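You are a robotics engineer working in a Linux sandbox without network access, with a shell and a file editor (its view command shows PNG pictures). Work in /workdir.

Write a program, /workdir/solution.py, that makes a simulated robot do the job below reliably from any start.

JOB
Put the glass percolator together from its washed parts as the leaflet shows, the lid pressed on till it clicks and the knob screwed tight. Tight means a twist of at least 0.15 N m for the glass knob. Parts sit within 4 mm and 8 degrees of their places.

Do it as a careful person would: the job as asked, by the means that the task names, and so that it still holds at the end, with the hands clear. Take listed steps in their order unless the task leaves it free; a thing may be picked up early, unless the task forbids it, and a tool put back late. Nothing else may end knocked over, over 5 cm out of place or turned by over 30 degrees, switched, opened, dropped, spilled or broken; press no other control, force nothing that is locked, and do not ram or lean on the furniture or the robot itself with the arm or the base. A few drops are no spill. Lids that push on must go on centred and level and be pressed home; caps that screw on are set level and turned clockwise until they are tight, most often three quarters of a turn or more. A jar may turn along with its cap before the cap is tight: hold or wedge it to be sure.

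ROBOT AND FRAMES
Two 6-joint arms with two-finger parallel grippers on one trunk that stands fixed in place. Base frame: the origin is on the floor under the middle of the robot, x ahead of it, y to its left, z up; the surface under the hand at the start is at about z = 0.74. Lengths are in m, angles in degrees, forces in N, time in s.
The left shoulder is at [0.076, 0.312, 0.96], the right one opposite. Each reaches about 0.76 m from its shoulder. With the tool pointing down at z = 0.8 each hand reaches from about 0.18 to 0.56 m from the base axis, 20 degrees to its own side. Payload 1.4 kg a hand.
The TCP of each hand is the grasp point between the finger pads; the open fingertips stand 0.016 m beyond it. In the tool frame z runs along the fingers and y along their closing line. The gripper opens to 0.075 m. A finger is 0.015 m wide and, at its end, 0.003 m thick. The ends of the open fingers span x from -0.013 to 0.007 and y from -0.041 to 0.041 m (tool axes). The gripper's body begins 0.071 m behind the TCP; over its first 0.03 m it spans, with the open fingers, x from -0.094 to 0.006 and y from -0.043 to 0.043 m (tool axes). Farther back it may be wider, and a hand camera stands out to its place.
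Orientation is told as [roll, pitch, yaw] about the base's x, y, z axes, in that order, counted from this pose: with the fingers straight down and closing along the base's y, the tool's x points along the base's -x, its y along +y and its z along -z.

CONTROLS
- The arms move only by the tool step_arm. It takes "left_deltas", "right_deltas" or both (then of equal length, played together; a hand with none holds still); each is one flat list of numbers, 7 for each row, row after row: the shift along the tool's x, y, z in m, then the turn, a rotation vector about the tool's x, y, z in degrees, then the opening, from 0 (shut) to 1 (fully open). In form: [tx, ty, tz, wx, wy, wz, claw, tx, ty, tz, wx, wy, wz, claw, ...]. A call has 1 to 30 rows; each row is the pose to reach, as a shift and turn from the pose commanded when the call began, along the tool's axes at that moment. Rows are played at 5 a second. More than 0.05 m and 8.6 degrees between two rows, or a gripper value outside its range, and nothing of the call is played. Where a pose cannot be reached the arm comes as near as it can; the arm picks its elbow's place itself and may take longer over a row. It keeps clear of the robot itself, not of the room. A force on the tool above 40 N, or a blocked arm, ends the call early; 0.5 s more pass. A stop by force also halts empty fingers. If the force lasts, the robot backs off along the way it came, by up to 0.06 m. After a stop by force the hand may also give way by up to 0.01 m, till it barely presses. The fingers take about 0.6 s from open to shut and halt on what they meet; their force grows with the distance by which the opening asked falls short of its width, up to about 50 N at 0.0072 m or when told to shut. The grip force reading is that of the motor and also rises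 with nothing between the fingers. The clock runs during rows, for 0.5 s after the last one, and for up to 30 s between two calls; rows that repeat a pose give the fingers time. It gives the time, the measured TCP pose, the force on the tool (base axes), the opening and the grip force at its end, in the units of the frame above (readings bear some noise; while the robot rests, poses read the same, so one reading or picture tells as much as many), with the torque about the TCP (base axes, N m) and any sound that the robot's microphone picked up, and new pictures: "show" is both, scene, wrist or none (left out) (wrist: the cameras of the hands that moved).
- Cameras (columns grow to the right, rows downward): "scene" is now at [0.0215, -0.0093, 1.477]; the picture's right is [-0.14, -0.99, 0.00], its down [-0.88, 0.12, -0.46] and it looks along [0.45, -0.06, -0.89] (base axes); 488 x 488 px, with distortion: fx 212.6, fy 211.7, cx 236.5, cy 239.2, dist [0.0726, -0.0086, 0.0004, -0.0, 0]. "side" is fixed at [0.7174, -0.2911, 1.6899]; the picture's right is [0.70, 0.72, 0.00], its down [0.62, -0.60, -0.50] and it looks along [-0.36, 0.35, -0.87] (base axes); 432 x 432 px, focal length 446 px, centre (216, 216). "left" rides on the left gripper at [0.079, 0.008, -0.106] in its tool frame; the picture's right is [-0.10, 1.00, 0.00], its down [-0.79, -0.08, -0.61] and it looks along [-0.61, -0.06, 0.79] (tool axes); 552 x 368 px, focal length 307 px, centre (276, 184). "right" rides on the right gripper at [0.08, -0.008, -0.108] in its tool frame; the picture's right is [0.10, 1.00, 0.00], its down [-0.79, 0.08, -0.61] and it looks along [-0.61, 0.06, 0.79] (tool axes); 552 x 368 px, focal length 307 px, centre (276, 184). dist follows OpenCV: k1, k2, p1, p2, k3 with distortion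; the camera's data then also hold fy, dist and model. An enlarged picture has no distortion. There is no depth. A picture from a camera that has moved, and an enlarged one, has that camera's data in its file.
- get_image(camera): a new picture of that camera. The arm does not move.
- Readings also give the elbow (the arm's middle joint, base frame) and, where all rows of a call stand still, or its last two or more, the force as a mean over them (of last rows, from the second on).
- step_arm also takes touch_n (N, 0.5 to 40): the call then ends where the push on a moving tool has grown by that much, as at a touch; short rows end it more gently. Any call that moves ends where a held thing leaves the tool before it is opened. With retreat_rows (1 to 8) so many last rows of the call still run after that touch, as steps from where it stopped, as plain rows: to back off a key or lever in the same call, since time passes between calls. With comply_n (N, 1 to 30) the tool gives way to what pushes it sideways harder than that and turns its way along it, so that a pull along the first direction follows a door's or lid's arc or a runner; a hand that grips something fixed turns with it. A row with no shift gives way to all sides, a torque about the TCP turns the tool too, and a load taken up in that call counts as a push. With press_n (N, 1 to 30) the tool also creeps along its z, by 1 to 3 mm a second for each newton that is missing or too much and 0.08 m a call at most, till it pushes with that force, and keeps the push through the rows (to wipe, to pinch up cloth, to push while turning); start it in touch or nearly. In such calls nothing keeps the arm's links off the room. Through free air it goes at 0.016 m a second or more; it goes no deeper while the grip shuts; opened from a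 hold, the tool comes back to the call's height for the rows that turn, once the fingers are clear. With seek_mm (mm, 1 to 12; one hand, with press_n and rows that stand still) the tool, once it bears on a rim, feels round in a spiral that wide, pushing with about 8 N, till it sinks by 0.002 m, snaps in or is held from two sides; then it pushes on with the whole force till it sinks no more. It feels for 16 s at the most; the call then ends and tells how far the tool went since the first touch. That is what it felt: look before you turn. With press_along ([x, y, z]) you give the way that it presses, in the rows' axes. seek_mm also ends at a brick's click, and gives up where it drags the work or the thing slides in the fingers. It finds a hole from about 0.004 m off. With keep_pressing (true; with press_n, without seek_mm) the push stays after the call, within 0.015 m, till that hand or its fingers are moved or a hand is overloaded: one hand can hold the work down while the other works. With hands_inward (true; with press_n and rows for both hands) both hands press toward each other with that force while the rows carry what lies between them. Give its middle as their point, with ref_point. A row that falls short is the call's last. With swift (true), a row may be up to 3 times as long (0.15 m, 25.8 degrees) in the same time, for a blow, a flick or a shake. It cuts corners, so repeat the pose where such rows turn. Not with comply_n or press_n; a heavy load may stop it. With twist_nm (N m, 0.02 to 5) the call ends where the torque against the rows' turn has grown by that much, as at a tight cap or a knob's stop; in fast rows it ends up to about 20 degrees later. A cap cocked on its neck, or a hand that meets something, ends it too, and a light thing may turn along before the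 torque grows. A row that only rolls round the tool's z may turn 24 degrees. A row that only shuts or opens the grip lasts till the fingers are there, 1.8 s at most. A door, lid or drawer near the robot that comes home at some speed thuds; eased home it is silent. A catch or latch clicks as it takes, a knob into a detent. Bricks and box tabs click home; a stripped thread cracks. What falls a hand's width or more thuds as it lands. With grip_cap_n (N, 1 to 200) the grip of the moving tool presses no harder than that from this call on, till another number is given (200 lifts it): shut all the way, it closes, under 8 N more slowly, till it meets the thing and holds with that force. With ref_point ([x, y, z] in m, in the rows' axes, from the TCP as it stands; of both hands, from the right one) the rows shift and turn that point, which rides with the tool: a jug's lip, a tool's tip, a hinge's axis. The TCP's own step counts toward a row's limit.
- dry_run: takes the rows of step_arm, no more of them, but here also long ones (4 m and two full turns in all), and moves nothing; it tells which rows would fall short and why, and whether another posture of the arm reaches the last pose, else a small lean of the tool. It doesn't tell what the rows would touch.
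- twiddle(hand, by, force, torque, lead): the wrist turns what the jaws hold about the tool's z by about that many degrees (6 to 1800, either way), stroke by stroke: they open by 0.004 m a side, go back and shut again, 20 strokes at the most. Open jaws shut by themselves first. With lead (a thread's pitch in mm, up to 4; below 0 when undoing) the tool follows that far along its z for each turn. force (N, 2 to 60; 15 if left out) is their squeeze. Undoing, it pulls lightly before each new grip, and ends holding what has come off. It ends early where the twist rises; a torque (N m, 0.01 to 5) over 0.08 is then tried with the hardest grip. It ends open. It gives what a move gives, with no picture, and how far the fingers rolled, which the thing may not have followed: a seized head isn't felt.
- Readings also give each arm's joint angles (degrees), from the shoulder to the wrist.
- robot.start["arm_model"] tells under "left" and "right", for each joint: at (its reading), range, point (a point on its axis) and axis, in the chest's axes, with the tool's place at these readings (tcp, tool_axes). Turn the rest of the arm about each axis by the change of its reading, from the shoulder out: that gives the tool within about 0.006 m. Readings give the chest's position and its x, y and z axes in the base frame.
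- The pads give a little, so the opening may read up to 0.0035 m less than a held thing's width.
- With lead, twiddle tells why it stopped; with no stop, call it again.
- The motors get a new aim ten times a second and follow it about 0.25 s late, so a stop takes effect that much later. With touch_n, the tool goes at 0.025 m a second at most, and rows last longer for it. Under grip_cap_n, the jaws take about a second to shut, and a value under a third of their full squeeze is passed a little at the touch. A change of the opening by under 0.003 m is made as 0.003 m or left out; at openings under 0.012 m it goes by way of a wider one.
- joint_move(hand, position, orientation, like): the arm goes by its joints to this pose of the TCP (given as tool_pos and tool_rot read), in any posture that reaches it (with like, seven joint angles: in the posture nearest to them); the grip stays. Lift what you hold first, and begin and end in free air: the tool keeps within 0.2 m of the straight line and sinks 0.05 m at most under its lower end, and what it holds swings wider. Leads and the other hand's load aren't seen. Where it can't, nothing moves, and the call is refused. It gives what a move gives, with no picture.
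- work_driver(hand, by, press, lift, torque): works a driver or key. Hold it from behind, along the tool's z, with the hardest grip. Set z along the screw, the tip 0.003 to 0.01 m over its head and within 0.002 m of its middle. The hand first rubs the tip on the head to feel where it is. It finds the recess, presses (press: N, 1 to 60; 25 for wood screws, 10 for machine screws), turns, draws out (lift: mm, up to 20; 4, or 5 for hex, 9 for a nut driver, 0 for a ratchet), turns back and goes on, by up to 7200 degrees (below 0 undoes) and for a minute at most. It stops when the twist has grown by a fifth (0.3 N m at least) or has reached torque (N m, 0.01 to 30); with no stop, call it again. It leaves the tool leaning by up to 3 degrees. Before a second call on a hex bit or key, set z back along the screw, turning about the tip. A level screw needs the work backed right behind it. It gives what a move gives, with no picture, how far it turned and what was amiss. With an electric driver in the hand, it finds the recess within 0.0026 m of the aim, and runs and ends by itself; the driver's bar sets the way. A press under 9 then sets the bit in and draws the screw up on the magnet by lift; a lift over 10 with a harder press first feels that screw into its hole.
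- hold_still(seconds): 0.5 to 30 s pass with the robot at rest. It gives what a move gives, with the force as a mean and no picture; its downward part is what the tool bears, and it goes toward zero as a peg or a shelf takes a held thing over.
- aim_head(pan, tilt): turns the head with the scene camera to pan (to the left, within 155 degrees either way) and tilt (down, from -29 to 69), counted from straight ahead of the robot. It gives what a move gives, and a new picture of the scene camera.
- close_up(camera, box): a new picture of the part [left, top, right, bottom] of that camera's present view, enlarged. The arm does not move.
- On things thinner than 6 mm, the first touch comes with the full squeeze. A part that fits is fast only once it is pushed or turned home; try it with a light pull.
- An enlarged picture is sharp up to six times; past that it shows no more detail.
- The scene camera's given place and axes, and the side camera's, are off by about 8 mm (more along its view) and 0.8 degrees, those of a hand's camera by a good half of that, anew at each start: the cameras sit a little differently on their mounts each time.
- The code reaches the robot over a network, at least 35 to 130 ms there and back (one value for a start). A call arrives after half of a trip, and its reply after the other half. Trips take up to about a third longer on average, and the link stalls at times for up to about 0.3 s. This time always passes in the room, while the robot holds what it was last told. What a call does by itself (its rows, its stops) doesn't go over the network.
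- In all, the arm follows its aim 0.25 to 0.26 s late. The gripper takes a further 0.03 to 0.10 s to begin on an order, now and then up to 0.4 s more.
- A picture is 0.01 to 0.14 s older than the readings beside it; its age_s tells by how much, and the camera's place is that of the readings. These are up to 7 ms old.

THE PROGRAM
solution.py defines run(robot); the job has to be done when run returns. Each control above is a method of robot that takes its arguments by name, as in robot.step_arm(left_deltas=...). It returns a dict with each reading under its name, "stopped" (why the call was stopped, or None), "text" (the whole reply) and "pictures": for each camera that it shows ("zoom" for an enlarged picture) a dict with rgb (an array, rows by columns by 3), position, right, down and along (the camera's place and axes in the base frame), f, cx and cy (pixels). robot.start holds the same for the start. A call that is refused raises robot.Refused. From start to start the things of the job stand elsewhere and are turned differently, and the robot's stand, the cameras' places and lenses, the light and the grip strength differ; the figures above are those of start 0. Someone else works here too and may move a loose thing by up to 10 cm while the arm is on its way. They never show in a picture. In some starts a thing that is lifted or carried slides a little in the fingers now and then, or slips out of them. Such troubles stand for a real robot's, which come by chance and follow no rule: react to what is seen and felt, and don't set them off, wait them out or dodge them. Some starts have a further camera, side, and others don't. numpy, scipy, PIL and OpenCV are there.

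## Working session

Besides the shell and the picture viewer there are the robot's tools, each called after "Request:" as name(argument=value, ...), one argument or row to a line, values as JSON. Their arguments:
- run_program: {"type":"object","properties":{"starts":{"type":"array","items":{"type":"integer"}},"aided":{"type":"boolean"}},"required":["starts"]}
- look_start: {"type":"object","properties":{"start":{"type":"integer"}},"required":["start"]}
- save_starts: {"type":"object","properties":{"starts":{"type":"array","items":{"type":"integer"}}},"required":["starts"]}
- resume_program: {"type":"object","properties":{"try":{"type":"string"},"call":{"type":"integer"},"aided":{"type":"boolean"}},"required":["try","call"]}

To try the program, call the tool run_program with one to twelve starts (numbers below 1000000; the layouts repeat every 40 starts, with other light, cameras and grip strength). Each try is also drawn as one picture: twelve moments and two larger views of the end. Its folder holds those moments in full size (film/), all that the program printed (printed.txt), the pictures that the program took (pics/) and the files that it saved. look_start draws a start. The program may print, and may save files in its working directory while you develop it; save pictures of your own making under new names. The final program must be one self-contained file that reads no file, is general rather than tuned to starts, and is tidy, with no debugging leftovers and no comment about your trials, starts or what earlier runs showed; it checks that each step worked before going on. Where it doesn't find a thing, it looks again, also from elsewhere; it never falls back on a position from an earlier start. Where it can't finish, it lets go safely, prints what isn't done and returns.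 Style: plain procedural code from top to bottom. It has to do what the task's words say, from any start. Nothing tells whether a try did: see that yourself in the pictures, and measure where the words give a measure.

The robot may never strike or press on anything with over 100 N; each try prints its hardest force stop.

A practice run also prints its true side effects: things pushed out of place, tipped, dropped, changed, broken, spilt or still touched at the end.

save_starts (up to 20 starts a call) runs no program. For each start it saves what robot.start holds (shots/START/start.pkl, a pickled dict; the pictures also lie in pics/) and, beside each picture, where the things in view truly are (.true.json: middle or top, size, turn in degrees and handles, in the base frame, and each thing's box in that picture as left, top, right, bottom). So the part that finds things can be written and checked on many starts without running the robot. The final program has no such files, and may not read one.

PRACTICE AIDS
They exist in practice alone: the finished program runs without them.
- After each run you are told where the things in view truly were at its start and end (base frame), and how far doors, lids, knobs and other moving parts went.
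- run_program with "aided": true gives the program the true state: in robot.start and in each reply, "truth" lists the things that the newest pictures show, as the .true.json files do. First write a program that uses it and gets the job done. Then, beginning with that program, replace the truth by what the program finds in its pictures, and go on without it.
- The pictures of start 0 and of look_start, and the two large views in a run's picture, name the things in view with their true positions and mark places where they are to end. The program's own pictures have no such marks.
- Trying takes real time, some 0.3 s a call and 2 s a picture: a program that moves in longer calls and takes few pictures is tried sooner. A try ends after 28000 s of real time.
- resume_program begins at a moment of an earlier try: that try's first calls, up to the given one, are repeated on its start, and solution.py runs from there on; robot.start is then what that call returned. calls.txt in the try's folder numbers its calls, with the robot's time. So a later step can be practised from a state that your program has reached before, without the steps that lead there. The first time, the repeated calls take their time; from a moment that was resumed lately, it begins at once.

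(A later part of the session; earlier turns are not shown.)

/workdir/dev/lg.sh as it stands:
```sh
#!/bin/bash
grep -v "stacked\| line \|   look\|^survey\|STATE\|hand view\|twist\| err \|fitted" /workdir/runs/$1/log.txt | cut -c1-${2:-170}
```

Request:
resume_program(
  try="074_start32",
  call=104,
  aided=true,
)

```text
start 32: the program ran to its end; ended at 1522 s after 524 calls; force stops 0; side effects: none; picture: runs/075_start32/film.png
truly, at the start (base frame, m): percolator pot middle [0.318, -0.036, 0.806], turned 91.0 degrees; pump stem middle [0.404, 0.142, 0.811], turned -138.0 degrees; basket spring middle [0.385, 0.317, 0.749], turned -78.0 degrees; coffee basket middle [0.473, -0.031, 0.758], turned -11.0 degrees; mesh filter middle [0.44, -0.142, 0.75], turned 137.0 degrees; spreader plate middle [0.45, 0.315, 0.748], turned -82.0 degrees; sealing ring middle [0.241, 0.261, 0.762], turned -124.0 degrees; pot lid middle [0.29, -0.277, 0.756], turned -125.0 degrees; glass knob middle [0.635, -0.191, 0.754], turned -36.0 degrees; draining board middle [0.269, 0.302, 0.75], turned -124.0 degrees
truly, at the end (base frame, m): percolator pot middle [0.331, -0.041, 0.806], turned 94.0 degrees; pump stem middle [0.331, -0.053, 0.815], turned -179.0 degrees; basket spring middle [0.331, -0.053, 0.811], turned -147.0 degrees; brass collar middle [0.185, -0.021, 0.744], turned 16.0 degrees; coffee basket middle [0.473, -0.031, 0.758], turned -11.0 degrees; mesh filter middle [0.44, -0.142, 0.75], turned 137.0 degrees; spreader plate middle [0.45, 0.315, 0.748], turned -82.0 degrees; sealing ring middle [0.241, 0.261, 0.762], turned -124.0 degrees; pot lid middle [0.29, -0.277, 0.756], turned -125.0 degrees; glass knob middle [0.635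, -0.191, 0.754], turned -36.0 degrees; draining board middle [0.269, 0.302, 0.75], turned -124.0 degrees
brass collar: the right arm stopped: out of reach
brass collar: the right arm stopped: out of reach
brass collar: the right arm stopped: out of reach
brass collar: no hand can take the brass collar where it is
brass collar: no hand can take the brass collar where it is
brass collar: no hand can take the brass collar where it is
brass collar: the brass collar is not where it was
brass collar: the brass collar is not where it was
brass collar: the brass collar is not where it was
brass collar: the right arm stopped: out of reach
brass collar: the right arm stopped: out of reach
brass collar: the right arm stopped: out of reach
giving up: the brass collar could not be fitted
not done: brass collar, coffee basket, mesh filter, spreader plate, pot lid, sealing ring, glass knob
END 910s [('stem', 4, 0), ('spring', 62, 0), ('collar', 0, 0), ('basket', 0, 0), ('filter', 0, 0), ('plate', 0, 0), ('lid', 0, 0), ('ring', 20, 0), ('knob', 0, 0)]
```

```bash
cd /workdir; dev/lg.sh 075_start32 220 | head -120
```

```text
  121 route collar drag=3.13 left=0.0 how=[67.1 20. ] shift=[0.03 0.12 0.  ]
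  !! 132 None ["right hand out of reach, approached as far as the arm can: row 2 (row 2: the arm would meet the robot's body; short by 0.035 m and 5.0 degrees)"]
PRINT 132 brass collar: the right arm stopped: out of reach
  133 trouble collar  true-pot [-133.21   27.8 ] z 0 tilt 0 F [-0. -0. -1.]
  MOVED 147 percolator pot [0.318, -0.036, 0.806] [0.327, -0.038, 0.806] 91.0 93.0 0
  147 route collar drag=1.78 left=0.0 how=[81.91 28.  ] shift=[0.03 0.12 0.  ]
  !! 159 None ["right hand out of reach, approached as far as the arm can: row 2 (row 2: the arm would meet the robot's body; short by 0.043 m and 7.0 degrees)"]
PRINT 159 brass collar: the right arm stopped: out of reach
  160 trouble collar  true-pot [-142.62   29.78] z 0 tilt 0 F [ 0.  0. -2.]
  174 route collar drag=7.6 left=0.0 how=[82.16 28.  ] shift=[0.03 0.12 0.  ]
  !! 184 None ["right hand out of reach, approached as far as the arm can: row 2 (row 2: the arm would meet the robot's body; short by 0.044 m and 8.0 degrees)"]
PRINT 184 brass collar: the right arm stopped: out of reach
  185 trouble collar  true-pot [-144.62   31.78] z 0 tilt 0 F [ 1.  1. -2.]
PRINT 199 brass collar: no hand can take the brass collar where it is
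  200 trouble collar  true-pot [-146.82   32.77] z 0 tilt 0 F [ 1. -0.  0.]
PRINT 228 brass collar: no hand can take the brass collar where it is
  229 trouble collar  true-pot [-146.82   32.77] z 0 tilt 0 F [ 0.  0. -1.]
PRINT 289 brass collar: no hand can take the brass collar where it is
  290 trouble collar  true-pot [-146.82   32.77] z 0 tilt 0 F [ 1. -0.  0.]
  351 route collar cost=3.46 left=1.0 yaw=51.49 pitch=-22.0 goal=0.0
  tipped brass collar s0.38 at [450.45 323.92 739.12] axis [0.03 0.02 1.  ]
  tipped brass collar s0.42 at [450.43 323.87 739.24] axis [0.   0.01 1.  ]
PRINT 356 brass collar: the brass collar is not where it was
  357 trouble collar  true-pot [-146.82   32.77] z 0 tilt 0 F [-1. -1.  1.]
  418 route collar cost=10.64 left=1.0 yaw=16.53 pitch=20.0 goal=[  0.37   0.24   0.74 -10.97  20.  ]
  tipped brass collar s0.10 at [228.1  316.03 721.9 ] axis [0.   0.01 1.  ]
  tipped brass collar s0.11 at [230.21 286.14 731.91] axis [-0.  0.  1.]
PRINT 423 brass collar: the brass collar is not where it was
  424 trouble collar  true-pot [-146.82   32.77] z 0 tilt 0 F [-1.  0.  0.]
  485 route collar cost=7.13 left=1.0 yaw=47.64 pitch=36.0 goal=[  0.31   0.15   0.74 -30.97  36.  ]
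  tipped brass collar s0.41 at [319.67  23.08 749.89] axis [0.18 0.01 0.98]
  tipped brass collar s0.25 at [321.53  23.19 758.63] axis [0.09 0.05 0.99]
PRINT 491 brass collar: the brass collar is not where it was
  492 trouble collar  true-pot [-146.82   32.77] z 0 tilt 0 F [0. 0. 1.]
  523 route collar drag=8.29 left=0.0 how=[78.36 20.  ] shift=[0.03 0.12 0.  ]
  !! 534 None ["right hand out of reach, approached as far as the arm can: row 2 (row 2: the arm would meet the robot's body; short by 0.033 m and 5.0 degrees)"]
PRINT 534 brass collar: the right arm stopped: out of reach
  535 trouble collar  true-pot [-146.82   32.77] z 0 tilt 0 F [ 1. -1. -1.]
  567 route collar drag=14.38 left=0.0 how=[78.39 20.  ] shift=[0.03 0.12 0.  ]
  !! 578 None ["right hand out of reach, approached as far as the arm can: row 2 (row 2: the arm would meet the robot's body; short by 0.035 m and 5.0 degrees)"]
PRINT 578 brass collar: the right arm stopped: out of reach
  579 trouble collar  true-pot [-146.82   31.77] z 0 tilt 0 F [-1. -0. -2.]
  611 route collar drag=18.52 left=0.0 how=[63.55 20.  ] shift=[0.03 0.12 0.  ]
  !! 622 None ["right hand out of reach, approached as far as the arm can: row 1 (row 1: the arm would meet the robot's body; short by 0.004 m and 1.0 degrees)"]
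PRINT 622 brass collar: the right arm stopped: out of reach
  623 trouble collar  true-pot [-146.82   31.77] z 0 tilt 0 F [-0. -0. -1.]
PRINT 627 not done: brass collar, coffee basket, mesh filter, spreader plate, pot lid, sealing ring, glass knob
PRINT 628 END 910s [('stem', 4, 0), ('spring', 62, 0), ('collar', 0, 0), ('basket', 0, 0), ('filter', 0, 0), ('plate', 0, 0), ('lid', 0, 0), ('ring', 20, 0), ('knob', 0, 0)]
peak MB 512
```

View /workdir/runs/075_start32/film.png

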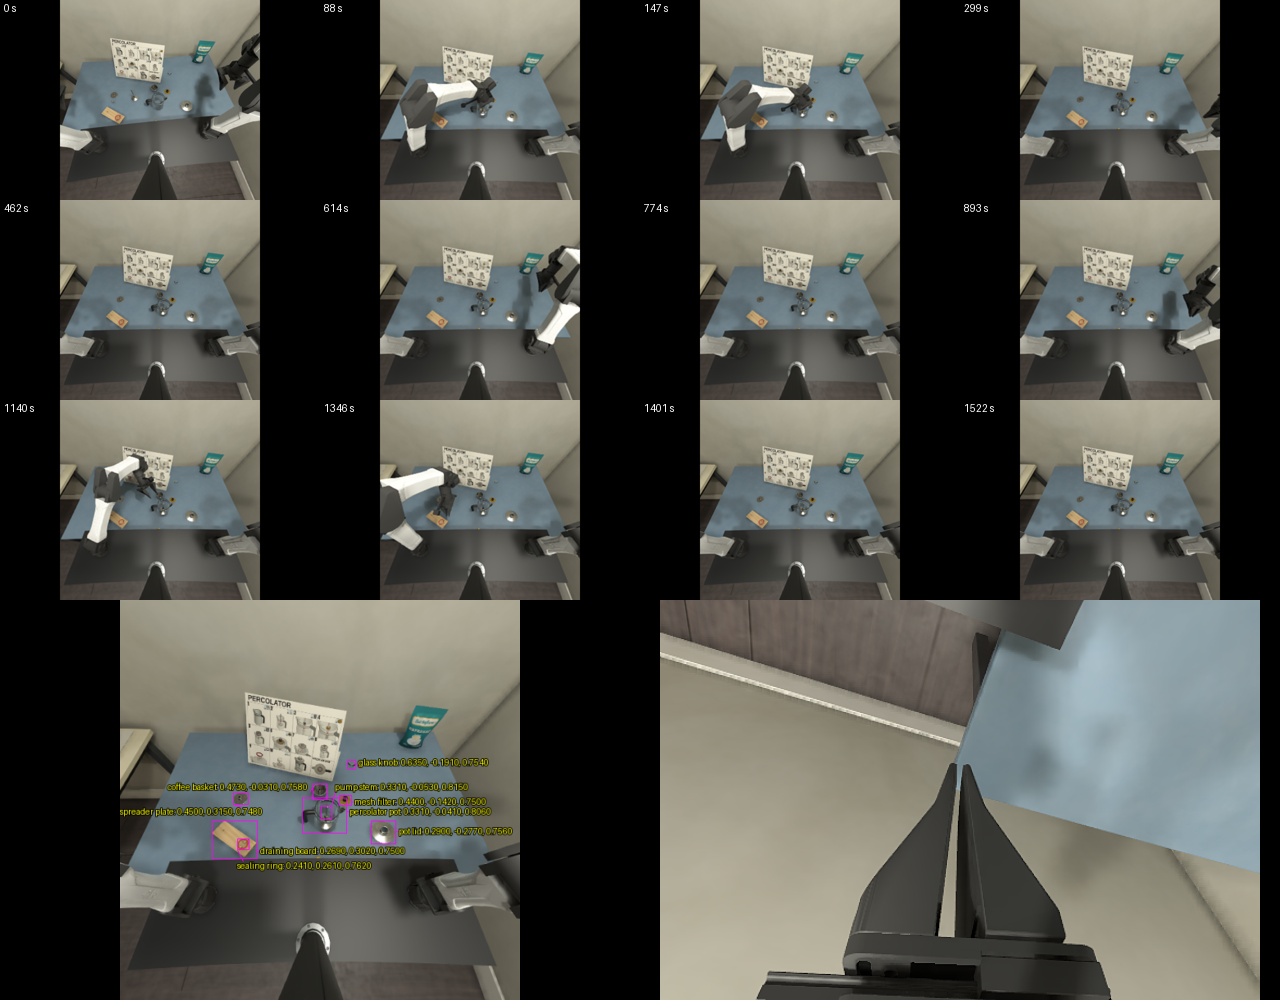

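```bash
cd /workdir; cat src/c_plan.py | sed -n 1,154p; sed -n 1,35p src/a_head.py; awk '$1>=125 && $1<=134' runs/075_start32/moves.txt | cut -c1-260
```

```text
# ---------------------------------------------------------------- keeping clear

# Balls (x, y, z, radius in mm, tool frame) that fill one finger, y counted from its pad, and the hand.
FINGER_BALLS = np.array([[-10, 2, 12, 4], [-3, 2, 12, 4], [3, 2, 12, 4], [0, 4, 0, 7], [-10, 4, 0, 7], [-19, 4, 0, 7],
                         [-3, 7, -18, 10], [-18, 7, -18, 10], [-33, 7, -18, 10], [-8, 11, -42, 14], [-32, 11, -42, 14],
                         [-56, 11, -42, 14], [-82, 12, -55, 13]]) / 1000
HAND_BALLS = np.array([[x, y, -82, 25] for x in (-73, -44, -15) for y in (-25, 25)]
                      + [[-44, 0, -120, 35], [-44, 0, -160, 35]]
                      + [[10, 0, -110, 12], [45, 0, -110, 12], [83, 0, -116, 22]]) / 1000
PLATFORM = np.array([[-0.2, -0.43, 0.798], [0.155, 0.43, 0.848]])
BOARD = np.array([[-0.085, -0.032, 0], [0.085, 0.032, 0.014]])
BLOCKS = 0.05


def body_balls(arm, q, gap, held=None):
    """Centres and radii of the balls that fill the hand, what it holds, and the arm from the elbow on."""
    pose, _, points = forward(arm, q)
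    finger = FINGER_BALLS + [0, gap / 2, 0, 0]
    own = np.vstack([finger, finger * [1, -1, 1, 1], HAND_BALLS] + ([] if held is None else [held]))
    wrist, elbow, bend = carry(pose, np.array([[-0.044, 0, -0.165]]))[..., 0, :], points[..., 2, :], points[..., 3, :]
    links = [wrist + (points[..., 4, :] - wrist) * share for share in (0, 0.9, 1.8)]
    links += [bend + (elbow - bend) * share for share in (0, 0.25, 0.5, 0.75)]
    centres = np.concatenate([carry(pose, own[:, :3]), np.stack(links, -2)], -2)
    return centres, np.r_[own[:, 3], np.full(len(links), 0.04)]


def part_balls(name, pose):
    """Balls that fill a part at this pose."""
    radius, height = SIZE[name]
    size = min(height / 2, radius, 0.008)
    rim = [[*(level(a)[:2] * (radius - size)), size, size] for a in range(0, 360, 30)]
    balls = np.array(rim + [[0, 0, z, size] for z in np.arange(size, height, 0.015)])
    return np.c_[carry(pose, balls[:, :3]), balls[:, 3]]


def pot_axis(world, height=0.0):
    """The point on the pot's axis at that height above its foot."""
    return world["parts"][POT][:3, 3] + UP * height


def posts(world, skip=()):
    """What stands on the table, as upright cylinders: x, y, radius and the height of the top."""
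    out = [[0.0, 0.0, 0.0, 0.0]]
    for name, pose in world["parts"].items():
        radius, height = SIZE[name]
        if name in skip:
            continue
        if name == POT:
            top = 0.181 if KNOB in world["stack"] else 0.158 if LID in world["stack"] else 0.147
            out += [[*pose[:2, 3], radius, pose[2, 3] + 0.142], [*pose[:2, 3], 0.02, pose[2, 3] + top]]
        elif name == STEM and pose[2, 2] > 0.9:
            out += [[*pose[:2, 3], 0.008, pose[2, 3] + height], [*pose[:2, 3], radius, pose[2, 3] + 0.015]]
        else:
            ends = carry(pose, np.outer(np.linspace(0, height, 5), UP))[0 if pose[2, 2] < 0.9 else 4:]
            out += [[x, y, radius, z + radius * np.hypot(*pose[:2, 2])] for x, y, z in ends]
    if POT in world["parts"]:
        pot = world["parts"][POT]
        for x, radius, top in ((0.06, 0.012, 0.122), (0.082, 0.014, 0.122), (-0.06, 0.014, 0.135)):
            out.append([*carry(pot, np.array([x, 0, 0]))[:2], radius, TABLE + top])
    return np.array(out)


def box_corners(box):
    return box[np.indices((2, 2, 2)).reshape(3, -1).T, np.arange(3)]


def box_distance(points, low, high):
    beyond = np.maximum(low - points, points - high)
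    return np.linalg.norm(np.maximum(beyond, 0), axis=-1) + np.minimum(beyond.max(-1), 0)


def post_distance(points, stand):
    aside = np.linalg.norm(points[..., None, :2] - stand[:, :2], axis=-1) - stand[:, 2]
    above = points[..., None, 2] - stand[:, 3]
    return (np.hypot(np.maximum(aside, 0), np.maximum(above, 0)) + np.minimum(np.maximum(aside, above), 0)).min(-1)


def clearance(world, arm, q, gap, held=None, skip=(), mind_other=False):
    """For each set of joint angles the least distance to the things on the table and to the robot itself."""
    centres, radii = body_balls(arm, q, gap, held)
    other, own = arm["other"], carry(np.linalg.inv(arm["drift"]), centres)
    trunk = np.array([[0, 0, 0.05, 1.6], [*arm["base"][:2], 0.047, 1.01], [*other["base"][:2], 0.05, 1.25]])
    room = np.minimum(post_distance(own, trunk), box_distance(own, *PLATFORM)) - world["margin"]
    room = np.minimum(room, post_distance(centres, posts(world, skip)))
    for pose, low, high in world["boxes"]:
        room = np.minimum(room, box_distance(carry(np.linalg.inv(pose), centres), low, high))
    # The table is no hindrance to the fingers and what they hold.
    counts = 2 * len(FINGER_BALLS), len(HAND_BALLS), 0 if held is None else len(held), 7
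    excused = np.repeat([0.04, 0, 0.04, 0], counts)
    room = np.minimum(room, centres[..., 2] - TABLE + excused)
    if world["board"] is not None:
        on_board = any(world["parts"][name][2, 3] > TABLE + 0.01 for name in skip if name in world["parts"])
        above = box_distance(carry(np.linalg.inv(world["board"]), centres), *BOARD)
        room = np.minimum(room, above + excused * on_board)
    if mind_other:
        far, far_radii = (x[2 * len(FINGER_BALLS) - 1:] for x in body_balls(other, joints(other), other["gap"]))
        room = np.minimum(room, (np.linalg.norm(centres[..., None, :] - far, axis=-1) - far_radii - 0.02).min(-1))
    return (room - radii).min(-1)


def crowding(room):
    """The cost of having only so much room."""
    return np.where(room > -0.004, (np.maximum(0.02 - room, 0) / 0.008) ** 2, np.inf)


def load(arm):
    return None if arm["held"] is None else part_balls(arm["held"], arm["grasp"])


def raised(arm, q, heights, reaches):
    """Postures above this one: at each height, and drawn in to each reach."""
    pose = forward(arm, q)[0]
    out = pose[:2, 3] - arm["base"][:2]
    goals = [frame(pose[:3, :3], np.r_[arm["base"][:2] + out * min(1, limit / np.hypot(*out)), max(z, pose[2, 3])])
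             for z in heights for limit in reaches]
    return inverse(arm, np.array(goals), q)[0]


def travel(world, arm, goal, gap=None, skip=()):
    """Move to these joint angles by the shortest of some ways that keeps clear of everything."""
    gap = arm["gap"] if gap is None else gap
    width = arm["opening"] if arm["held"] else max(gap, arm["opening"])
    start = joints(arm)
    heights, reaches = (0.82, 0.87, 0.92, 0.97, 1.02, 1.06), (0.8, 0.42, 0.3)
    ups, downs = raised(arm, start, heights, reaches), raised(arm, goal, heights, reaches)
    ways = [[start, start, goal, goal]] + [[start, a, b, goal] for a, b in zip(ups, downs)]
    ways += [[start, a, goal, goal] for a in ups] + [[start, start, b, goal] for b in downs]
    ways = np.array(ways)
    samples = np.concatenate([np.linspace(ways[:, k], ways[:, k + 1], n) for k, n in enumerate((8, 24, 8))])
    tips = forward(arm, samples)[0][..., :3, 3]
    length = np.linalg.norm(np.diff(tips, axis=0), axis=-1).sum(0)
    best, best_cost = None, np.inf
    for k in np.argsort(length):
        if length[k] > best_cost:
            break
        room = clearance(world, arm, samples[:, k], width, load(arm), skip, True)
        ends = [room[i] + 0.25 * np.linalg.norm(tips[:, k] - tips[i, k], axis=1) for i in (0, -1)]
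        lack = np.maximum(np.minimum(np.minimum(*ends), 0.035) - room, 0).max()
        if length[k] + 40 * lack < best_cost:
            best, best_cost, best_lack = ways[k], length[k] + 40 * lack, lack
    if best_lack > 0.025:
        raise Trouble("there is no clear way for the %s arm" % arm["hand"])
    glide(arm, best[1:], gap)


def park(world, arm):
    """Fold the arm away to its own side, out of the head camera's view."""
    side = 1 if arm["hand"] == "left" else -1
    goal = frame(attitude(75 * side, 0), np.r_[(arm["base"] + 0.2 * level(75 * side))[:2], 0.99])
    q = inverse(arm, goal)[0]
    if np.abs(q - joints(arm)).max() > 8:
        travel(world, arm, q)

"""Put the glass percolator together.

The head camera finds the parts. Each part is then picked and set in its place under the eye of the hand's
own camera, which fits edge models of the parts to its pictures. Lengths are in m and angles in degrees,
except in the edge models, which are written in mm. Poses are 4 x 4 frames in the base frame; a part's own
frame has its origin in the middle of its underside and z along its axis.
"""
import cv2
import numpy as np
from scipy.spatial import ConvexHull
from scipy.spatial.transform import Rotation

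TABLE = 0.74
UP = np.array([0.0, 0.0, 1.0])
DOWN = np.diag([-1.0, 1.0, -1.0])
HANDS = ("left", "right")
FULL_GAP = 0.075

POT, STEM, SPRING, COLLAR = "percolator pot", "pump stem", "basket spring", "brass collar"
BASKET, FILTER, PLATE, LID = "coffee basket", "mesh filter", "spreader plate", "pot lid"
RING, KNOB = "sealing ring", "glass knob"
ORDER = (STEM, SPRING, COLLAR, BASKET, FILTER, PLATE, LID, RING, KNOB)

# Outer radius and height of each part.
SIZE = {POT: (0.046, 0.133), STEM: (0.028, 0.142), SPRING: (0.007, 0.018), COLLAR: (0.010, 0.009),
        BASKET: (0.030, 0.036), FILTER: (0.0265, 0.020), PLATE: (0.030, 0.015), LID: (0.046, 0.032),
        RING: (0.020, 0.004), KNOB: (0.019, 0.028)}


class Trouble(Exception):
    """A step did not work out."""


# ---------------------------------------------------------------- geometry

126 r advance>drag>reach>glide n13 aim [ 58.13  41.36 102.2   48.68  73.79  -9.76] q [ 58.21  39.87 101.6   49.72  72.39 -10.5 ] tcp [181.  -22.3 782. ] F [ 0. -1.  0.] sag [ 0.04  0.05 -0.05 -0.1   0.   -0.04]
128 r advance>drag>reach>glide n5 aim [ 57.26  42.88 101.1   47.21  73.88 -11.95] q [ 57.63  41.44 101.59  48.33  72.53 -11.31] tcp [185.  -23.6 772. ] F [-1. -0. -0.] sag [ 0.04  0.05 -0.11 -0.04  0.   -0.04]
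130 r drag>slide_along>reach>glide n6 aim [ 57.94  44.37 102.69  45.32  73.64 -10.16] q [ 57.67  42.67 101.63  47.24  72.51 -10.9 ] tcp [184.6 -23.4 764.3] F [ 0. -0.  2.] sag [ 0.04  0.04 -0.11 -0.03  0.   -0.04]
131 r advance>drag>slide_along>press n5 aim [ 57.72  43.53 101.83  45.23  73.52 -11.23] q [ 57.57  42.65 101.64  47.07  72.61 -11.  ] tcp [185.7 -23.3 764. ] F [-2. -0.  3.] sag [ 0.04  0.04 -0.11 -0.03  0.   -0.04]
132 r advance>drag>slide_along>shove n17 aim [62.05 52.65 46.08 96.03 55.33 -1.85] q [ 57.7   42.1  100.73  52.63  70.5  -10.1 ] tcp [172.5 -30.5 779.3] F [-0. -0. -1.] sag [ 0.04  0.04 -0.11 -0.03  0.   -0.04]
```

```bash
cd /workdir; cat src/b_arm.py; sed -n 1,125p src/g_pick.py
```

```text
# ---------------------------------------------------------------- the arms

JOINTS = [0, 1, 3, 4, 5, 6]
FRICTION = np.array([0.52, 1.6, 1.0, 1.3, 1.15, 0.92])
STIFFNESS = np.radians([80.0, 80, 80, 10, 10, 10])
# The elbow's range. Nearer to the straight arm than this, the hand does not go where it is sent.
ELBOW = 34.0, 150.0
# A shoulder that trails its aim by much more than this counts as blocked, and the move is stopped.
MOST_LAG = 10.0
# A resting hand that reads more upward force than this (N) bears on something.
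BEARING = 4.5


def new_arm(robot, hand):
    """The state of one arm. q is what its motors read; error is how far its joints (degrees) and its base
    (degrees about x and y, mm) truly lie from what they read, and doubt is the covariance of that."""
    start = robot.start
    given = {key: np.array(value, float) for key, value in start["arm_model"][hand].items()}
    arm = {"robot": robot, "hand": hand, "at": given["at"][JOINTS], "limits": given["range"][JOINTS].T,
           "axis": unit(given["axis"][JOINTS]), "point": given["point"][JOINTS],
           "tool": frame(Rotation.from_matrix(given["tool_axes"].T).as_matrix(), given["tcp"]),
           "chest": upright(start["chest position"]), "drift": np.eye(4), "error": np.zeros(11),
           "sag": np.zeros(6), "friction": FRICTION.copy(), "kick": np.array([FRICTION, FRICTION]),
           "gap": FULL_GAP, "held": None, "slipped": False, "heard": "", "adrift": False, "idle": [], "stiff": []}
    arm["base"] = carry(arm["chest"], arm["point"][0])
    note_reading(arm, start)
    arm["aim"] = arm["q"]
    return arm


def forward(arm, q):
    """For joint angles (any number of sets): the tool's pose, and each joint's axis and a point on it."""
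    angles = np.radians(q - arm["at"])[..., None, None]
    pose = np.broadcast_to(arm["drift"] @ arm["chest"], np.shape(q)[:-1] + (4, 4))
    axes, points = [], []
    for j, (axis, point) in enumerate(zip(arm["axis"], arm["point"])):
        axes.append(pose[..., :3, :3] @ axis)
        points.append(pose[..., :3, :3] @ point + pose[..., :3, 3])
        k = np.cross(np.eye(3), axis)
        rot = np.eye(3) + np.sin(angles[..., j, :, :]) * k + (1 - np.cos(angles[..., j, :, :])) * (k @ k)
        pose = pose @ frame(rot, point - rot @ point)
    return pose @ arm["tool"], np.stack(axes, -2), np.stack(points, -2)


def jacobian(axes, points, at):
    """Shift of the point (m) and turn (rad) for a degree of each joint."""
    return np.radians(np.swapaxes(np.concatenate([np.cross(axes, at[..., None, :] - points), axes], -1), -1, -2))


def inverse(arm, goal, seed=None, margin=3.0):
    """Joint angles for tool poses, and by how much (m) each is missed."""
    low, high = arm["limits"] + [[margin], [-margin]]
    low[2], high[2] = ELBOW
    if seed is None:
        seed = np.zeros(goal.shape[:-2] + (6,)) + [0, 45, 85, 30, 90, 0]
        seed[..., 0] = heading(goal[..., :3, 3] - arm["base"]) * arm["axis"][0, 2]
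    q = np.clip(seed + np.zeros(goal.shape[:-2] + (6,)), low, high)
    weight = np.array([1, 1, 1, 0.3, 0.3, 0.3])
    for _ in range(30):
        pose, axes, points = forward(arm, q)
        spin = turn_of((goal[..., :3, :3] @ np.swapaxes(pose[..., :3, :3], -1, -2)).reshape(-1, 3, 3))
        error = np.concatenate([goal[..., :3, 3] - pose[..., :3, 3], spin.reshape(q.shape[:-1] + (3,))], -1) * weight
        if np.abs(error).max() < 1e-5:
            break
        jac = jacobian(axes, points, pose[..., :3, 3]) * weight[:, None]
        for _ in range(2):
            back = np.swapaxes(jac, -1, -2)
            step = np.linalg.solve(back @ jac + 2e-8 * np.eye(6), back @ error[..., None])[..., 0]
            jac = jac * ~((q <= low) & (step < 0) | (q >= high) & (step > 0))[..., None, :]
        q = np.clip(q + step / np.maximum(1, np.abs(step).max(-1, keepdims=True) / 25), low, high)
    return q, np.linalg.norm(error, axis=-1)


def note_reading(arm, reply):
    hand = arm["hand"]
    q = np.array(reply[hand + "_joint angles"])[JOINTS]
    pose, axes, points = forward(arm, q)
    jac = jacobian(axes, points, pose[:3, 3])[:3]
    rounding = carry(arm["drift"], np.array(reply[hand + "_tool_pos"])) - pose[:3, 3]
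    arm["q"] = q + jac.T @ np.linalg.solve(jac @ jac.T + 1e-6 * np.eye(3), rounding)
    arm["opening"], arm["force"] = reply[hand + "_finger_gap"], np.array(reply[hand + "_contact_force"])
    arm["reply"] = reply


def joints(arm):
    return arm["q"] + arm["error"][:6]


def tool_pose(arm):
    return forward(arm, joints(arm))[0]


def send(arm, aims, gap=None, **options):
    """Play motor aims, one to a row."""
    arm["gap"] = arm["gap"] if gap is None else gap
    aims = np.clip(aims, arm["limits"][0] + 0.3, arm["limits"][1] - 0.3)
    aims[:, 2] = np.maximum(aims[:, 2], ELBOW[0] - 3)
    poses = [forward(arm, arm["aim"])[0]]
    for pose in forward(arm, aims)[0]:
        shift, spin = pose[:3, 3] - poses[-1][:3, 3], turn_of(pose[:3, :3] @ poses[-1][:3, :3].T)
        count = int(max(np.linalg.norm(shift) / 0.045, np.degrees(np.linalg.norm(spin)) / 8)) + 1
        poses += [frame(turn(-spin * k / count) @ pose[:3, :3], pose[:3, 3] - shift * k / count)
                  for k in reversed(range(count))]
    arm["aim"] = aims[-1]
    for first in range(0, len(poses) - 1, 30):
        steps = np.linalg.inv(poses[first]) @ np.array(poses[first + 1:first + 31])
        claw = np.full(len(steps), min(arm["gap"] / FULL_GAP, 1.0))
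        rows = np.c_[steps[:, :3, 3], np.degrees(turn_of(steps[:, :3, :3])), claw]
        try:
            reply = arm["robot"].step_arm(**{arm["hand"] + "_deltas": rows.ravel().tolist()}, **options)
        except arm["robot"].Refused as refusal:
            arm["aim"], arm["adrift"] = arm["q"], True
            raise Trouble("a move of the %s arm was refused: %s" % (arm["hand"], refusal)) from refusal
        arm["heard"] += " " + (reply.get("heard") or "")
        for each in (arm, arm["other"]):
            note_reading(each, reply)
        if reply["stopped"] or "out of reach" in reply["text"]:
            for each in (arm, arm["other"]) if reply["stopped"] else (arm,):
                each["aim"] = each["q"]
            arm["adrift"] |= not reply["stopped"]
            if "left the tool" in (reply["stopped"] or ""):
                arm["held"] = None
            raise Trouble("the %s arm stopped: %s" % (arm["hand"], reply["stopped"] or "out of reach"))


def take_up_aim(arm):
    """After a row that fell short, where the motors are aimed is not known. A move by the joints sets it afresh."""
    robot, hand, reply = arm["robot"], arm["hand"], arm["reply"]
    try:
        reply = robot.joint_move(hand=hand, position=reply[hand + "_tool_pos"], orientation=reply[hand + "_tool_rot"],
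                                 like=reply[hand + "_joint angles"])
    except robot.Refused:
        return
    arm["aim"], arm["adrift"] = arm["q"], False
    note_reading(arm, reply)


def glide(arm, path, gap=None, pace=1.0, free=True):
    """Go through these joint angles. Each motor is aimed ahead by as much as its friction holds it back,
    which is learnt from the moves that end in free air."""
    path = np.vstack([joints(arm), path]) - arm["error"][:6]
    fine = np.vstack([np.linspace(a, b, 12, endpoint=False) for a, b in zip(path, path[1:])] + [path[-1]])
    poses = forward(arm, fine)[0]
    spin = np.degrees(np.linalg.norm(turn_of(poses[1:, :3, :3] @ np.swapaxes(poses[:-1, :3, :3], 1, 2)), axis=1))
    shift = np.linalg.norm(np.diff(poses[:, :3, 3], axis=0), axis=1)
    swept = np.abs(np.diff(fine, axis=0)).max(1)
    length = np.r_[0, np.cumsum(np.max([shift / 0.022, spin / 4.0, swept / 5], 0) + 1e-9)]
    share = np.linspace(0, 1, int(length[-1] / pace) + 3)
    share -= 0.08 * np.sin(2 * np.pi * share) - 0.12 * share * (1 - share)
    rows = np.array([np.interp(share * length[-1], length, column) for column in fine.T]).T
    way, aims = np.zeros(6), []
    for before, row in zip(rows, rows[1:]):
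        way = np.clip(way + (row - before) / 0.25, -1, 1)
        aims.append(row + arm["sag"] + way * arm["friction"])
    send(arm, aims + [aims[-1]] * 2 + [rows[-1] + arm["sag"]], gap)
    moved = np.abs(rows[-1] - rows[max(0, len(rows) - 4)]) > 0.8
    short = np.clip(rows[-1] - arm["q"], -0.6, 0.6) * moved * free
    arm["sag"] += 0.2 * short
    arm["friction"] = np.clip(arm["friction"] + 0.2 * short * way, 0.5 * FRICTION, 2 * FRICTION)


def set_gap(arm, gap, **options):
    send(arm, [arm["q"] + arm["sag"]] * 3, gap, **options)


def way_to(arm, point, goal, used):
    """By how much these three joints have to turn to bring a point that rides with the tool to the goal."""
    step = np.zeros(6)
    for _ in range(2):
        pose, axes, points = forward(arm, joints(arm) + step)
        at = carry(pose, point)
        step[used] += np.linalg.solve(jacobian(axes, points, at)[:3, used], goal - at)
    return step


def creep(arm, step, tolerance):
    """Turn the joints by small angles, with short kicks against their friction, till each is within its tolerance."""
    goal = arm["q"] + step
    for _ in range(10):
        before, want = arm["q"], np.abs(goal - arm["q"])
        way = np.sign(goal - before) * (want > tolerance)
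        if not way.any():
            break
        side = (way > 0).astype(int), np.arange(6)
        rest = np.where(way == 0, goal, before) + arm["sag"]
        send(arm, [rest + way * (arm["kick"][side] + 1.2 * want)] * 2 + [rest + way * want])
        if arm["force"][2] > BEARING:
            break
        short = np.abs(way) * want - (arm["q"] - before) * way
        arm["kick"][side] += np.clip(0.5 * short + 0.06 * FRICTION * (short > 0.75 * want), -0.15, 0.25)
        arm["kick"] = np.clip(arm["kick"], 0.4 * FRICTION, 2.2 * FRICTION)


def strain(arm, q, point, force):
    """How far the motors have to be aimed beyond q for the tool to exert this force at a point of its own."""
    pose, axes, points = forward(arm, q)
    return force @ np.degrees(jacobian(axes, points, carry(pose, point))[:3]) / STIFFNESS


def shove(arm, poses, point, force):
    """Move through these poses while pushing straight down with a point of the tool."""
    path = inverse(arm, poses, joints(arm), 1.0)[0]
    lead = arm["sag"] - arm["error"][:6] + np.clip((path[-1] - joints(arm)) / 0.25, -1, 1) * arm["friction"]
    force = min(force, (MOST_LAG - (path[-1] + lead - arm["q"])[1]) / strain(arm, path[-1], point, -UP)[1])
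    aims = [q + lead + strain(arm, q, point, -force * UP) for q in path]
    send(arm, aims + aims[-1:] * 2)


def press(arm, point, force):
    """Push straight down with a point of the tool."""
    aim = arm["q"] + arm["sag"] + strain(arm, joints(arm), point, -force * UP)
    send(arm, list(np.linspace(arm["aim"], aim, 4)[1:]) + [aim] * 2)


# ---------------------------------------------------------------- taking a part

# The part's width where it is gripped, how high above its underside the fingertips go, and the squeeze in N.
GRIP = {STEM: (0.0078, 0.095, 30), SPRING: (0.013, 0.004, 10), COLLAR: (0.020, 0.0015, 20), BASKET: (0.0124, 0.024, 30),
        FILTER: (0.021, 0.006, 20), PLATE: (0.0176, 0.004, 20), LID: (0.028, 0.0195, 40), RING: (0.0045, -0.005, 12),
        KNOB: (0.038, 0.004, 30)}
# The share of its edges that a hand's camera has to find for the part to count as seen.
GOOD = {POT: 0.42, STEM: 0.3, SPRING: 0.25, COLLAR: 0.45, BASKET: 0.45, FILTER: 0.55, PLATE: 0.45, LID: 0.45,
        RING: 0.55, KNOB: 0.35}
# For a part that has tipped over: the tilts at which it rests, where along its axis it is gripped and its width there,
# and from how far askew it falls into the next better rest.
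TIPPED = {STEM: ((100,), 0.095, 0.0078, 22), SPRING: ((90,), 0.009, 0.013, 15), COLLAR: ((90,), 0.0045, 0.020, 45),
          BASKET: ((90, 180), 0.018, 0.060, 28), FILTER: ((131, 180), 0.001, 0.053, 65),
          PLATE: ((148, 180), 0.001, 0.059, 72), RING: ((24, 90), 0, 0.0045, 90), KNOB: ((90, 180), 0.010, 0.038, 25)}
PAD, TIP = np.array([-0.001, 0, 0.011]), FINGER_OUTLINE[2] * [1, 0, 1] / 1000
RING_WALL, SHUT = 0.0174, 0.0015
POT_BODY = np.array([[0.046, 0], [0.046, 0.13], [0, 0.13]])
YAWS = np.arange(-105, 106, 15.0)


def standing(pose):
    return pose[2, 2] > 0.8


def heart(name):
    """The point on the part's axis round which the most of it lies."""
    return UP * min(SIZE[name][1] / 2, 0.018)


def lowest(name, rot):
    """How far the part reaches down from its origin when it is turned like this."""
    profile = MODELS[name]["profile"] if name != SPRING else np.array([[0.0065, 0], [0.0065, 0.018]])
    return (profile @ [-np.hypot(*rot[:2, 2]), rot[2, 2]]).min()


def resting(name, at, yaw, tilt):
    """The pose of a part that rests with its heart over that point and its top tilted toward that yaw."""
    rot = Rotation.from_euler("yz", [tilt, yaw], degrees=True).as_matrix()
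    return frame(rot, at - np.r_[(rot @ heart(name))[:2], lowest(name, rot)])


def foot(name, pose, yaw=0.0):
    """The point that a grip of the part is reckoned from: the middle of its underside, if it stands."""
    ground = pose[2, 3] + lowest(name, pose[:3, :3])
    if name == RING:
        # On its blocks the ring has room beneath it. It is gripped a little inside of its wall's middle,
        # so that it can only tip toward the far side.
        wall = pose[2, 3] - RING_WALL * level(yaw - 90) @ pose[:3, 2]
        ground = -np.inf if ground > TABLE + 0.016 else ground - 0.0005
        return np.r_[(pose[:3, 3] + 0.001 * level(yaw + 90))[:2], max(wall, ground - GRIP[name][1])]
    if standing(pose) or name not in TIPPED:
        return pose[:3, 3]
    at = carry(pose, UP * TIPPED[name][1])
    return np.r_[at[:2], max(at[2] - 0.007, ground + 0.0015) - GRIP[name][1]]


def grip_pose(name, at, yaw, pitch):
    """The tool's pose that grips the part when it stands at that point."""
    rot = attitude(yaw, pitch)
    pos = at - rot @ (PAD + [0.002, RING_WALL, 0] if name == RING else PAD)
    pos[..., 2] = at[..., 2] + GRIP[name][1] - (rot[..., 2, :] @ FINGER_OUTLINE[1:3].T / 1000).min(-1)
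    return frame(rot, pos)


def wide_gap(name, stands=True):
    if stands:
        return GRIP[name][0] + (0.014 if name in (BASKET, RING) else 0.02)
    return min(TIPPED[name][2] + 0.02, FULL_GAP)


def stand_off(name, at):
    """From where the hand comes to a part: from above, and from the front where the part is close to the robot."""
    return UP * (0.06 if name == STEM else 0.045) + level(0) * np.clip(0.26 - at[..., :1], 0, 0.04)


def postures(world, arm, goals, away, gap, skip):
    """Joint angles for these tool poses, and a cost for each:
    it has to be reached, also so far away, with room round it."""
    shape, cost = goals.shape[:-2], np.full(goals.shape[:-2], np.inf)
    q, high = np.zeros(shape + (6,)), np.zeros(shape + (6,))
    ok = np.hypot(*np.moveaxis(carry(goals, np.array([[-0.044, 0, -0.17]]))[..., 0, :2] - arm["base"][:2], -1, 0)) < 0.6
    for poses, out in ((goals, q), (shifted(goals, away), high)):
        if ok.any():
            out[ok], miss = inverse(arm, poses[ok], None if out is q else q[ok])
            ok[ok] = miss < 0.001
    if ok.any():
        room = np.minimum(*(clearance(world, arm, each[ok], gap, None, skip) for each in (q, high)))
        straight = np.maximum(ELBOW[0] + 18 - np.minimum(q[ok][:, 2], high[ok][:, 2]), 0)
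        cost[ok] = np.abs(q[ok][:, 5]) / 100 + (straight / 9) ** 2 + crowding(room)
    return q, cost


def vantage(world, arm, goals, points, aside, gap):
    """Joint angles from which the hand's camera takes in these points and so much round them, with few of them
    behind the hand or the pot: for the first of these tool poses that will do, or for one that is farther back
    or leans less."""
    poses, cost = [], []
    for rank, goal in enumerate(goals):
        for back in (0, 0.025, 0.05, 0.08):
            for lean in (0, 10, 20):
                rot = turn(goal[:3, 1] * np.radians(lean)) @ goal[:3, :3]
                poses.append(frame(rot, goal[:3, 3] - back * np.cross(goal[:3, 1], UP)))
                cost.append(rank / len(goals) + back / 0.06 + lean / 15)
    q, miss = inverse(arm, np.array(poses))
    around = (points[:, None] + aside * level(np.arange(0, 360, 90))).reshape(-1, 3)
    own = [carry(arm["grasp"], MODELS[arm["held"]]["at"])] if arm["held"] else []
    hulls = [ConvexHull(corners).equations for corners in hand_bodies(gap) + own]
    for k, pose in enumerate(poses):
        uv = project(dict(arm["lens"], camera=pose @ arm["mount"]), around)[0]
        in_tool = carry(np.linalg.inv(pose), points)
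        hidden = np.any([behind_hull(planes, in_tool, arm["mount"][:3, 3]) for planes in hulls], 0)
        if POT in world["parts"]:
            pot = pot_axis(world)
            hidden |= behind_solid(POT_BODY, points - pot, carry(pose, arm["mount"][:3, 3]) - pot)
        outside = np.maximum(np.maximum(-uv, uv - arm["lens"]["size"]), 0).max()
        cost[k] += min(outside / 15, 20) + 12 * hidden.mean() ** 2
    cost += np.minimum(crowding(clearance(world, arm, q, gap, load(arm))), 50) + 1000 * (miss > 0.002)
    if cost.min() > 50:
        raise Trouble("the %s hand has no room to look" % arm["hand"])
    return q[cost.argmin()]


def spun(pose, angles):
```

```bash
cd /workdir; cat dev/t14.py; sed -n 1,104p src/j_route.py; sed -n 296,332p src/d_vision.py; grep -n "^RAILS\|^FINGER_\|^def attitude" -A3 src/*.py | head -60; ls runs/075_start32
```

```text
from t5 import *
import time
def go(w,n):
    o=n.split()[1]+': '; t=time.time()
    for k in range(4):
        try:
            mv=route(w,n)
            if mv is None:
                arm,rot,tip,sh=drag_plan(w,n); o+='DRAG %s z%s > '%({k:np.round(v*1.0,3).tolist() for k,v in rt.LAST.items()},rot[:,2].round(2)); w['parts'][n]=shifted(w['parts'][n],sh); continue
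            o+='%s %d %d (%.1f)'%(mv[0]['hand'],mv[1],mv[2],rt.LAST['cost']); break
        except Trouble as e: o+='FAIL'; break
    print(o,'%.0fs'%(time.time()-t))
for at in ([0.182,-0.02],[0.177,-0.022],[0.188,-0.015]):
  for m in (0.016,0.019):
    w=pickle.load(open('/workdir/runs/074_start32/state_104.pkl','rb'))[0]; w['parts'][COLLAR]=upright(np.r_[at,TABLE]); w['margin']=m; print(at,m,end=' '); go(w,COLLAR)
for run,st,n in (('072_start130',567,KNOB),('072_start130',257,FILTER)):
    w=pickle.load(open('/workdir/runs/%s/state_%d.pkl'%(run,st),'rb'))[0]; 
    if n==FILTER: w['parts'][n][0,3]+=0.03
    go(w,n)


# ---------------------------------------------------------------- which hand takes a part where

PLACE_PITCHES = np.array([-10.0, -16, -22, -28, -34, -40])
PITCHES = np.r_[-46, PLACE_PITCHES[::-1], 0, 10, 20, 28, 36]


def slant_cost(pitch):
    return np.abs(pitch + 22) / 14 + np.maximum(-34 - pitch, 0) / 8


def retry_cost(world, arm, yaws, pitches):
    """The cost of coming at a part in a way that has failed before."""
    return sum(1.5 * np.exp(-((yaws - yaw) / 20) ** 2 - ((pitches - pitch) / 20) ** 2)
               for hand, yaw, pitch in world["failed"] if hand == arm["hand"])


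def grip_costs(world, arm, name, at, pitches, yaws=None, stands=True):
    """For a part at each of these points: the hand's yaw at each pitch (the best, unless it is given), and its cost."""
    yaws = heading(at - arm["base"])[:, None] + YAWS if yaws is None else yaws[:, None]
    goals = grip_pose(name, at[:, None, None], yaws[:, None], pitches[:, None])
    cost = postures(world, arm, goals, stand_off(name, at)[:, None, None], wide_gap(name, stands), (name,))[1]
    if name == RING and world["board"] is not None:
        x, y, _ = np.moveaxis(np.abs(carry(np.linalg.inv(world["board"]), carry(goals, PAD[None])[..., 0, :])), -1, 0)
        cost += 6 * np.maximum(1 - (np.hypot(x - BLOCKS, np.maximum(y - 0.028, 0)) / RING_WALL) ** 2, 0) ** 2
    cost += retry_cost(world, arm, yaws[:, None], pitches[:, None])
    return np.take_along_axis(yaws, cost.argmin(2), 1), cost.min(2)


def room_on_table(world, name, spots):
    """How far each of these points on the table is from everything but the part itself."""
    stand = posts(world, (name,))
    room = (np.linalg.norm(spots[:, None, :2] - stand[:, :2], axis=2) - stand[:, 2]).min(1)
    if world["board"] is not None:
        room = np.minimum(room, box_distance(carry(np.linalg.inv(world["board"]), spots), *BOARD))
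    for pose, low, high in world["boxes"]:
        room = np.minimum(room, box_distance(carry(np.linalg.inv(pose), spots), low, high) - 0.03)
    return room


def place_costs(world, name):
    costs = {hand: np.array([best_place(world, arm, name, pitch)[1] + slant_cost(pitch) for pitch in PLACE_PITCHES])
             for hand, arm in world["arms"].items()}
    if min(cost.min() for cost in costs.values()) == np.inf:
        raise Trouble("no hand reaches the pot")
    return costs


def rate_spots(world, name, near):
    """The free places on the table, and for each the cost of taking the part there and on from there into the pot."""
    spots = world["spots"][room_on_table(world, name, world["spots"]) > SIZE[name][0] + 0.03]
    places = place_costs(world, name)
    onward = np.full(len(spots), np.inf)
    for hand, arm in world["arms"].items():
        best = np.argsort(places[hand] + 0.01 * slant_cost(PLACE_PITCHES))[:2] if places[hand].min() < np.inf else [2]
        cost = grip_costs(world, arm, name, spots, PLACE_PITCHES[best])[1]
        onward = np.minimum(onward, (cost + np.minimum(places[hand][best], 12)).min(1))
    if onward.min(initial=np.inf) == np.inf:
        raise Trouble("there is no room to set the %s down" % name)
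    return spots[onward < np.inf], (onward + 1.5 * np.linalg.norm(spots - near, axis=1))[onward < np.inf]


def best_spot(world, arm, name, pitch, spots, onward):
    """The cost of setting the part down at the best of these places,
    and that place with the hand's yaw and pitch there."""
    yaws, cost = (x[:, 0] for x in grip_costs(world, arm, name, spots, np.array([pitch])))
    k = (cost + onward).argmin()
    return cost[k] + onward[k], (spots[k], yaws[k], pitch)


def moves_standing(world, name):
    """The ways to take a standing part: into the pot or, where that is awkward, first to a better place."""
    at, places = world["parts"][name][:3, 3], place_costs(world, name)
    takes = [(arm, *(x[0] for x in grip_costs(world, arm, name, at[None], PITCHES))) for arm in world["arms"].values()]
    moves = [(cost[PITCHES == pitch][0] + onward, arm, yaws[PITCHES == pitch][0], pitch, None)
             for arm, yaws, cost in takes for pitch, onward in zip(PLACE_PITCHES, places[arm["hand"]])]
    if min(move[0] for move in moves) > 2.5:
        spots, onward = rate_spots(world, name, at)
        for arm, yaws, cost in takes:
            # Once the ring lies on the bare table, only the very fingertips get hold of it.
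            cost = cost + slant_cost(PITCHES) + (2.5 if name == RING else 1)
            for k in np.argsort(cost)[:min(2, np.isfinite(cost).sum())]:
                value, goal = best_spot(world, arm, name, PITCHES[k], spots, onward)
                moves.append((cost[k] + value, arm, yaws[k], PITCHES[k], goal))
    return moves


def tipped_grips(world, name, poses):
    """The ways to grip a tipped part at each of these poses. Gives for each way the arm, its yaws and their costs
    at each pitch, the pitches at which the part is then to be set down, and the cost of its being still askew there."""
    at, tops = np.array([foot(name, pose) for pose in poses]), heading(poses[:, :3, 2])
    tilt = angle_between(poses[0, :3, 2], UP)
    flat = tilt > 170
    for arm in world["arms"].values():
        for way in (1,) if flat else (1, -1):
            yaws, cost = grip_costs(world, arm, name, at, PITCHES, None if flat else tops + 90 - 90 * way, False)
            for sign in (1, -1) if flat or name in (SPRING, COLLAR) else (way,):
                wanted = PITCHES - sign * (tilt - 90 * flat)
                pitches = np.clip(wanted, PITCHES[0], PITCHES[-1])
                askew = np.abs(wanted - pitches) / TIPPED[name][3]
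                yield arm, yaws, cost, pitches, np.where(askew < 1, 4 * askew, np.inf)


    slack = (0.01, 0.01, 0.01, tilt, tilt, spin)
    fits = [(fit(m, guess, [pic], slack), guess) for _, guess in found[:tries]]
    best, guess = max(fits, key=lambda x: x[0][1], default=((poses[0], 0.0, None), None))
    if best[1] < 0.15:
        return best
    return polish(m, best, [pic], slack, frame(swing(best[0][:3, 2], guess[:3, 2]) @ best[0][:3, :3], best[0][:3, 3]))


# One finger's corners (x, distance from its pad, z in mm): its outline as its camera sees it, and its two bodies.
FINGER_OUTLINE = np.array([[-45.5, 1.64, -29.1], [-9.2, -0.22, 13.06], [4.39, 0.18, 15.85], [4.39, 2.85, 15.04],
                           [4.64, 7.59, -12.16], [4.88, 24.15, -52.24]])
FINGER_WAIST = [[4.6, 0.5, -12.2], [4.6, 7.6, -12.2], [-31, 0.9, -12.2], [-31, 7.6, -12.2]]
FINGER_BODIES = (FINGER_WAIST + [[4.4, 0, 15.9], [4.4, 2.9, 15.1], [-10, 0, 14], [-10, 2.9, 14]],
                 FINGER_WAIST + [[5, 3, -64], [5, 25, -52], [6, 25, -64], [-73, 2.5, -64], [-73, 25, -64]])
RAILS = [[x, y, z] for x in (-94, 7) for y in (-62, 62) for z in (-62.5, -90)]


def both_fingers(corners, gap):
    return [(np.array(corners) + [0, gap * 500, 0]) * [1, side, 1] for side in (1, -1)]


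def hand_bodies(gap):
    """The corners of the convex bodies that make up the hand, in the tool's frame."""
    fingers = [finger for body in FINGER_BODIES for finger in both_fingers(body, gap)]
    return [np.array(corners) / 1000 for corners in [RAILS] + fingers]


def hand_picture(shot, arm):
    """A hand camera's picture, with the hand's own shape and the robot's platform marked as being in the way."""
    pic = prepare(shot, tool_pose(arm) @ arm["mount"])
    bodies = [carry(tool_pose(arm), corners) for corners in hand_bodies(arm["opening"])]
    pic["hulls"] = [ConvexHull(corners).equations for corners in bodies + [carry(arm["drift"], box_corners(PLATFORM))]]
    hand = np.zeros(pic["free"].shape, np.uint8)
    for corners in bodies:
        cv2.fillConvexPoly(hand, cv2.convexHull(np.rint(project(pic, corners)[0]).astype(np.int32)), 1)
    pic["free"] = cv2.dilate(hand, np.ones((7, 7))) == 0
    return pic
src/a_head.py:76:def attitude(yaw, pitch, roll=0.0):
src/a_head.py-77-    angles = np.stack(np.broadcast_arrays(roll, pitch, yaw), -1)
src/a_head.py-78-    rots = Rotation.from_euler("xyz", angles.reshape(-1, 3), degrees=True).as_matrix()
src/a_head.py-79-    return rots.reshape(angles.shape + (3,)) @ DOWN
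--
src/c_plan.py:5:FINGER_BALLS = np.array([[-10, 2, 12, 4], [-3, 2, 12, 4], [3, 2, 12, 4], [0, 4, 0, 7], [-10, 4, 0, 7], [-19, 4, 0, 7],
src/c_plan.py-6-                         [-3, 7, -18, 10], [-18, 7, -18, 10], [-33, 7, -18, 10], [-8, 11, -42, 14], [-32, 11, -42, 14],
src/c_plan.py-7-                         [-56, 11, -42, 14], [-82, 12, -55, 13]]) / 1000
src/c_plan.py-8-HAND_BALLS = np.array([[x, y, -82, 25] for x in (-73, -44, -15) for y in (-25, 25)]
--
src/d_vision.py:305:FINGER_OUTLINE = np.array([[-45.5, 1.64, -29.1], [-9.2, -0.22, 13.06], [4.39, 0.18, 15.85], [4.39, 2.85, 15.04],
src/d_vision.py-306-                           [4.64, 7.59, -12.16], [4.88, 24.15, -52.24]])
src/d_vision.py:307:FINGER_WAIST = [[4.6, 0.5, -12.2], [4.6, 7.6, -12.2], [-31, 0.9, -12.2], [-31, 7.6, -12.2]]
src/d_vision.py:308:FINGER_BODIES = (FINGER_WAIST + [[4.4, 0, 15.9], [4.4, 2.9, 15.1], [-10, 0, 14], [-10, 2.9, 14]],
src/d_vision.py-309-                 FINGER_WAIST + [[5, 3, -64], [5, 25, -52], [6, 25, -64], [-73, 2.5, -64], [-73, 25, -64]])
src/d_vision.py:310:RAILS = [[x, y, z] for x in (-94, 7) for y in (-62, 62) for z in (-62.5, -90)]
src/d_vision.py-311-
src/d_vision.py-312-
src/d_vision.py-313-def both_fingers(corners, gap):
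again1.pkl
again10.pkl
again11.pkl
again2.pkl
again3.pkl
again4.pkl
again5.pkl
again6.pkl
again7.pkl
again8.pkl
again9.pkl
calls.txt
film
film.png
hand1.pkl
hand10.pkl
hand11.pkl
hand12.pkl
hand13.pkl
hand14.pkl
hand15.pkl
hand16.pkl
hand17.pkl
hand18.pkl
hand19.pkl
hand2.pkl
hand20.pkl
hand21.pkl
hand22.pkl
hand23.pkl
hand24.pkl
hand25.pkl
hand26.pkl
hand27.pkl
hand28.pkl
hand29.pkl
hand3.pkl
hand30.pkl
hand31.pkl
hand32.pkl
hand33.pkl
hand34.pkl
hand35.pkl
hand36.pkl
hand37.pkl
hand38.pkl
hand39.pkl
hand4.pkl
hand40.pkl
hand41.pkl
hand42.pkl
hand43.pkl
hand44.pkl
hand45.pkl
hand46.pkl
hand47.pkl
hand48.pkl
hand49.pkl
hand5.pkl
hand50.pkl
hand51.pkl
hand52.pkl
hand53.pkl
hand54.pkl
hand55.pkl
hand6.pkl
hand7.pkl
hand8.pkl
hand9.pkl
log.txt
moves.txt
pics
pics.pkl
printed.txt
solution.py
state_104.pkl
```

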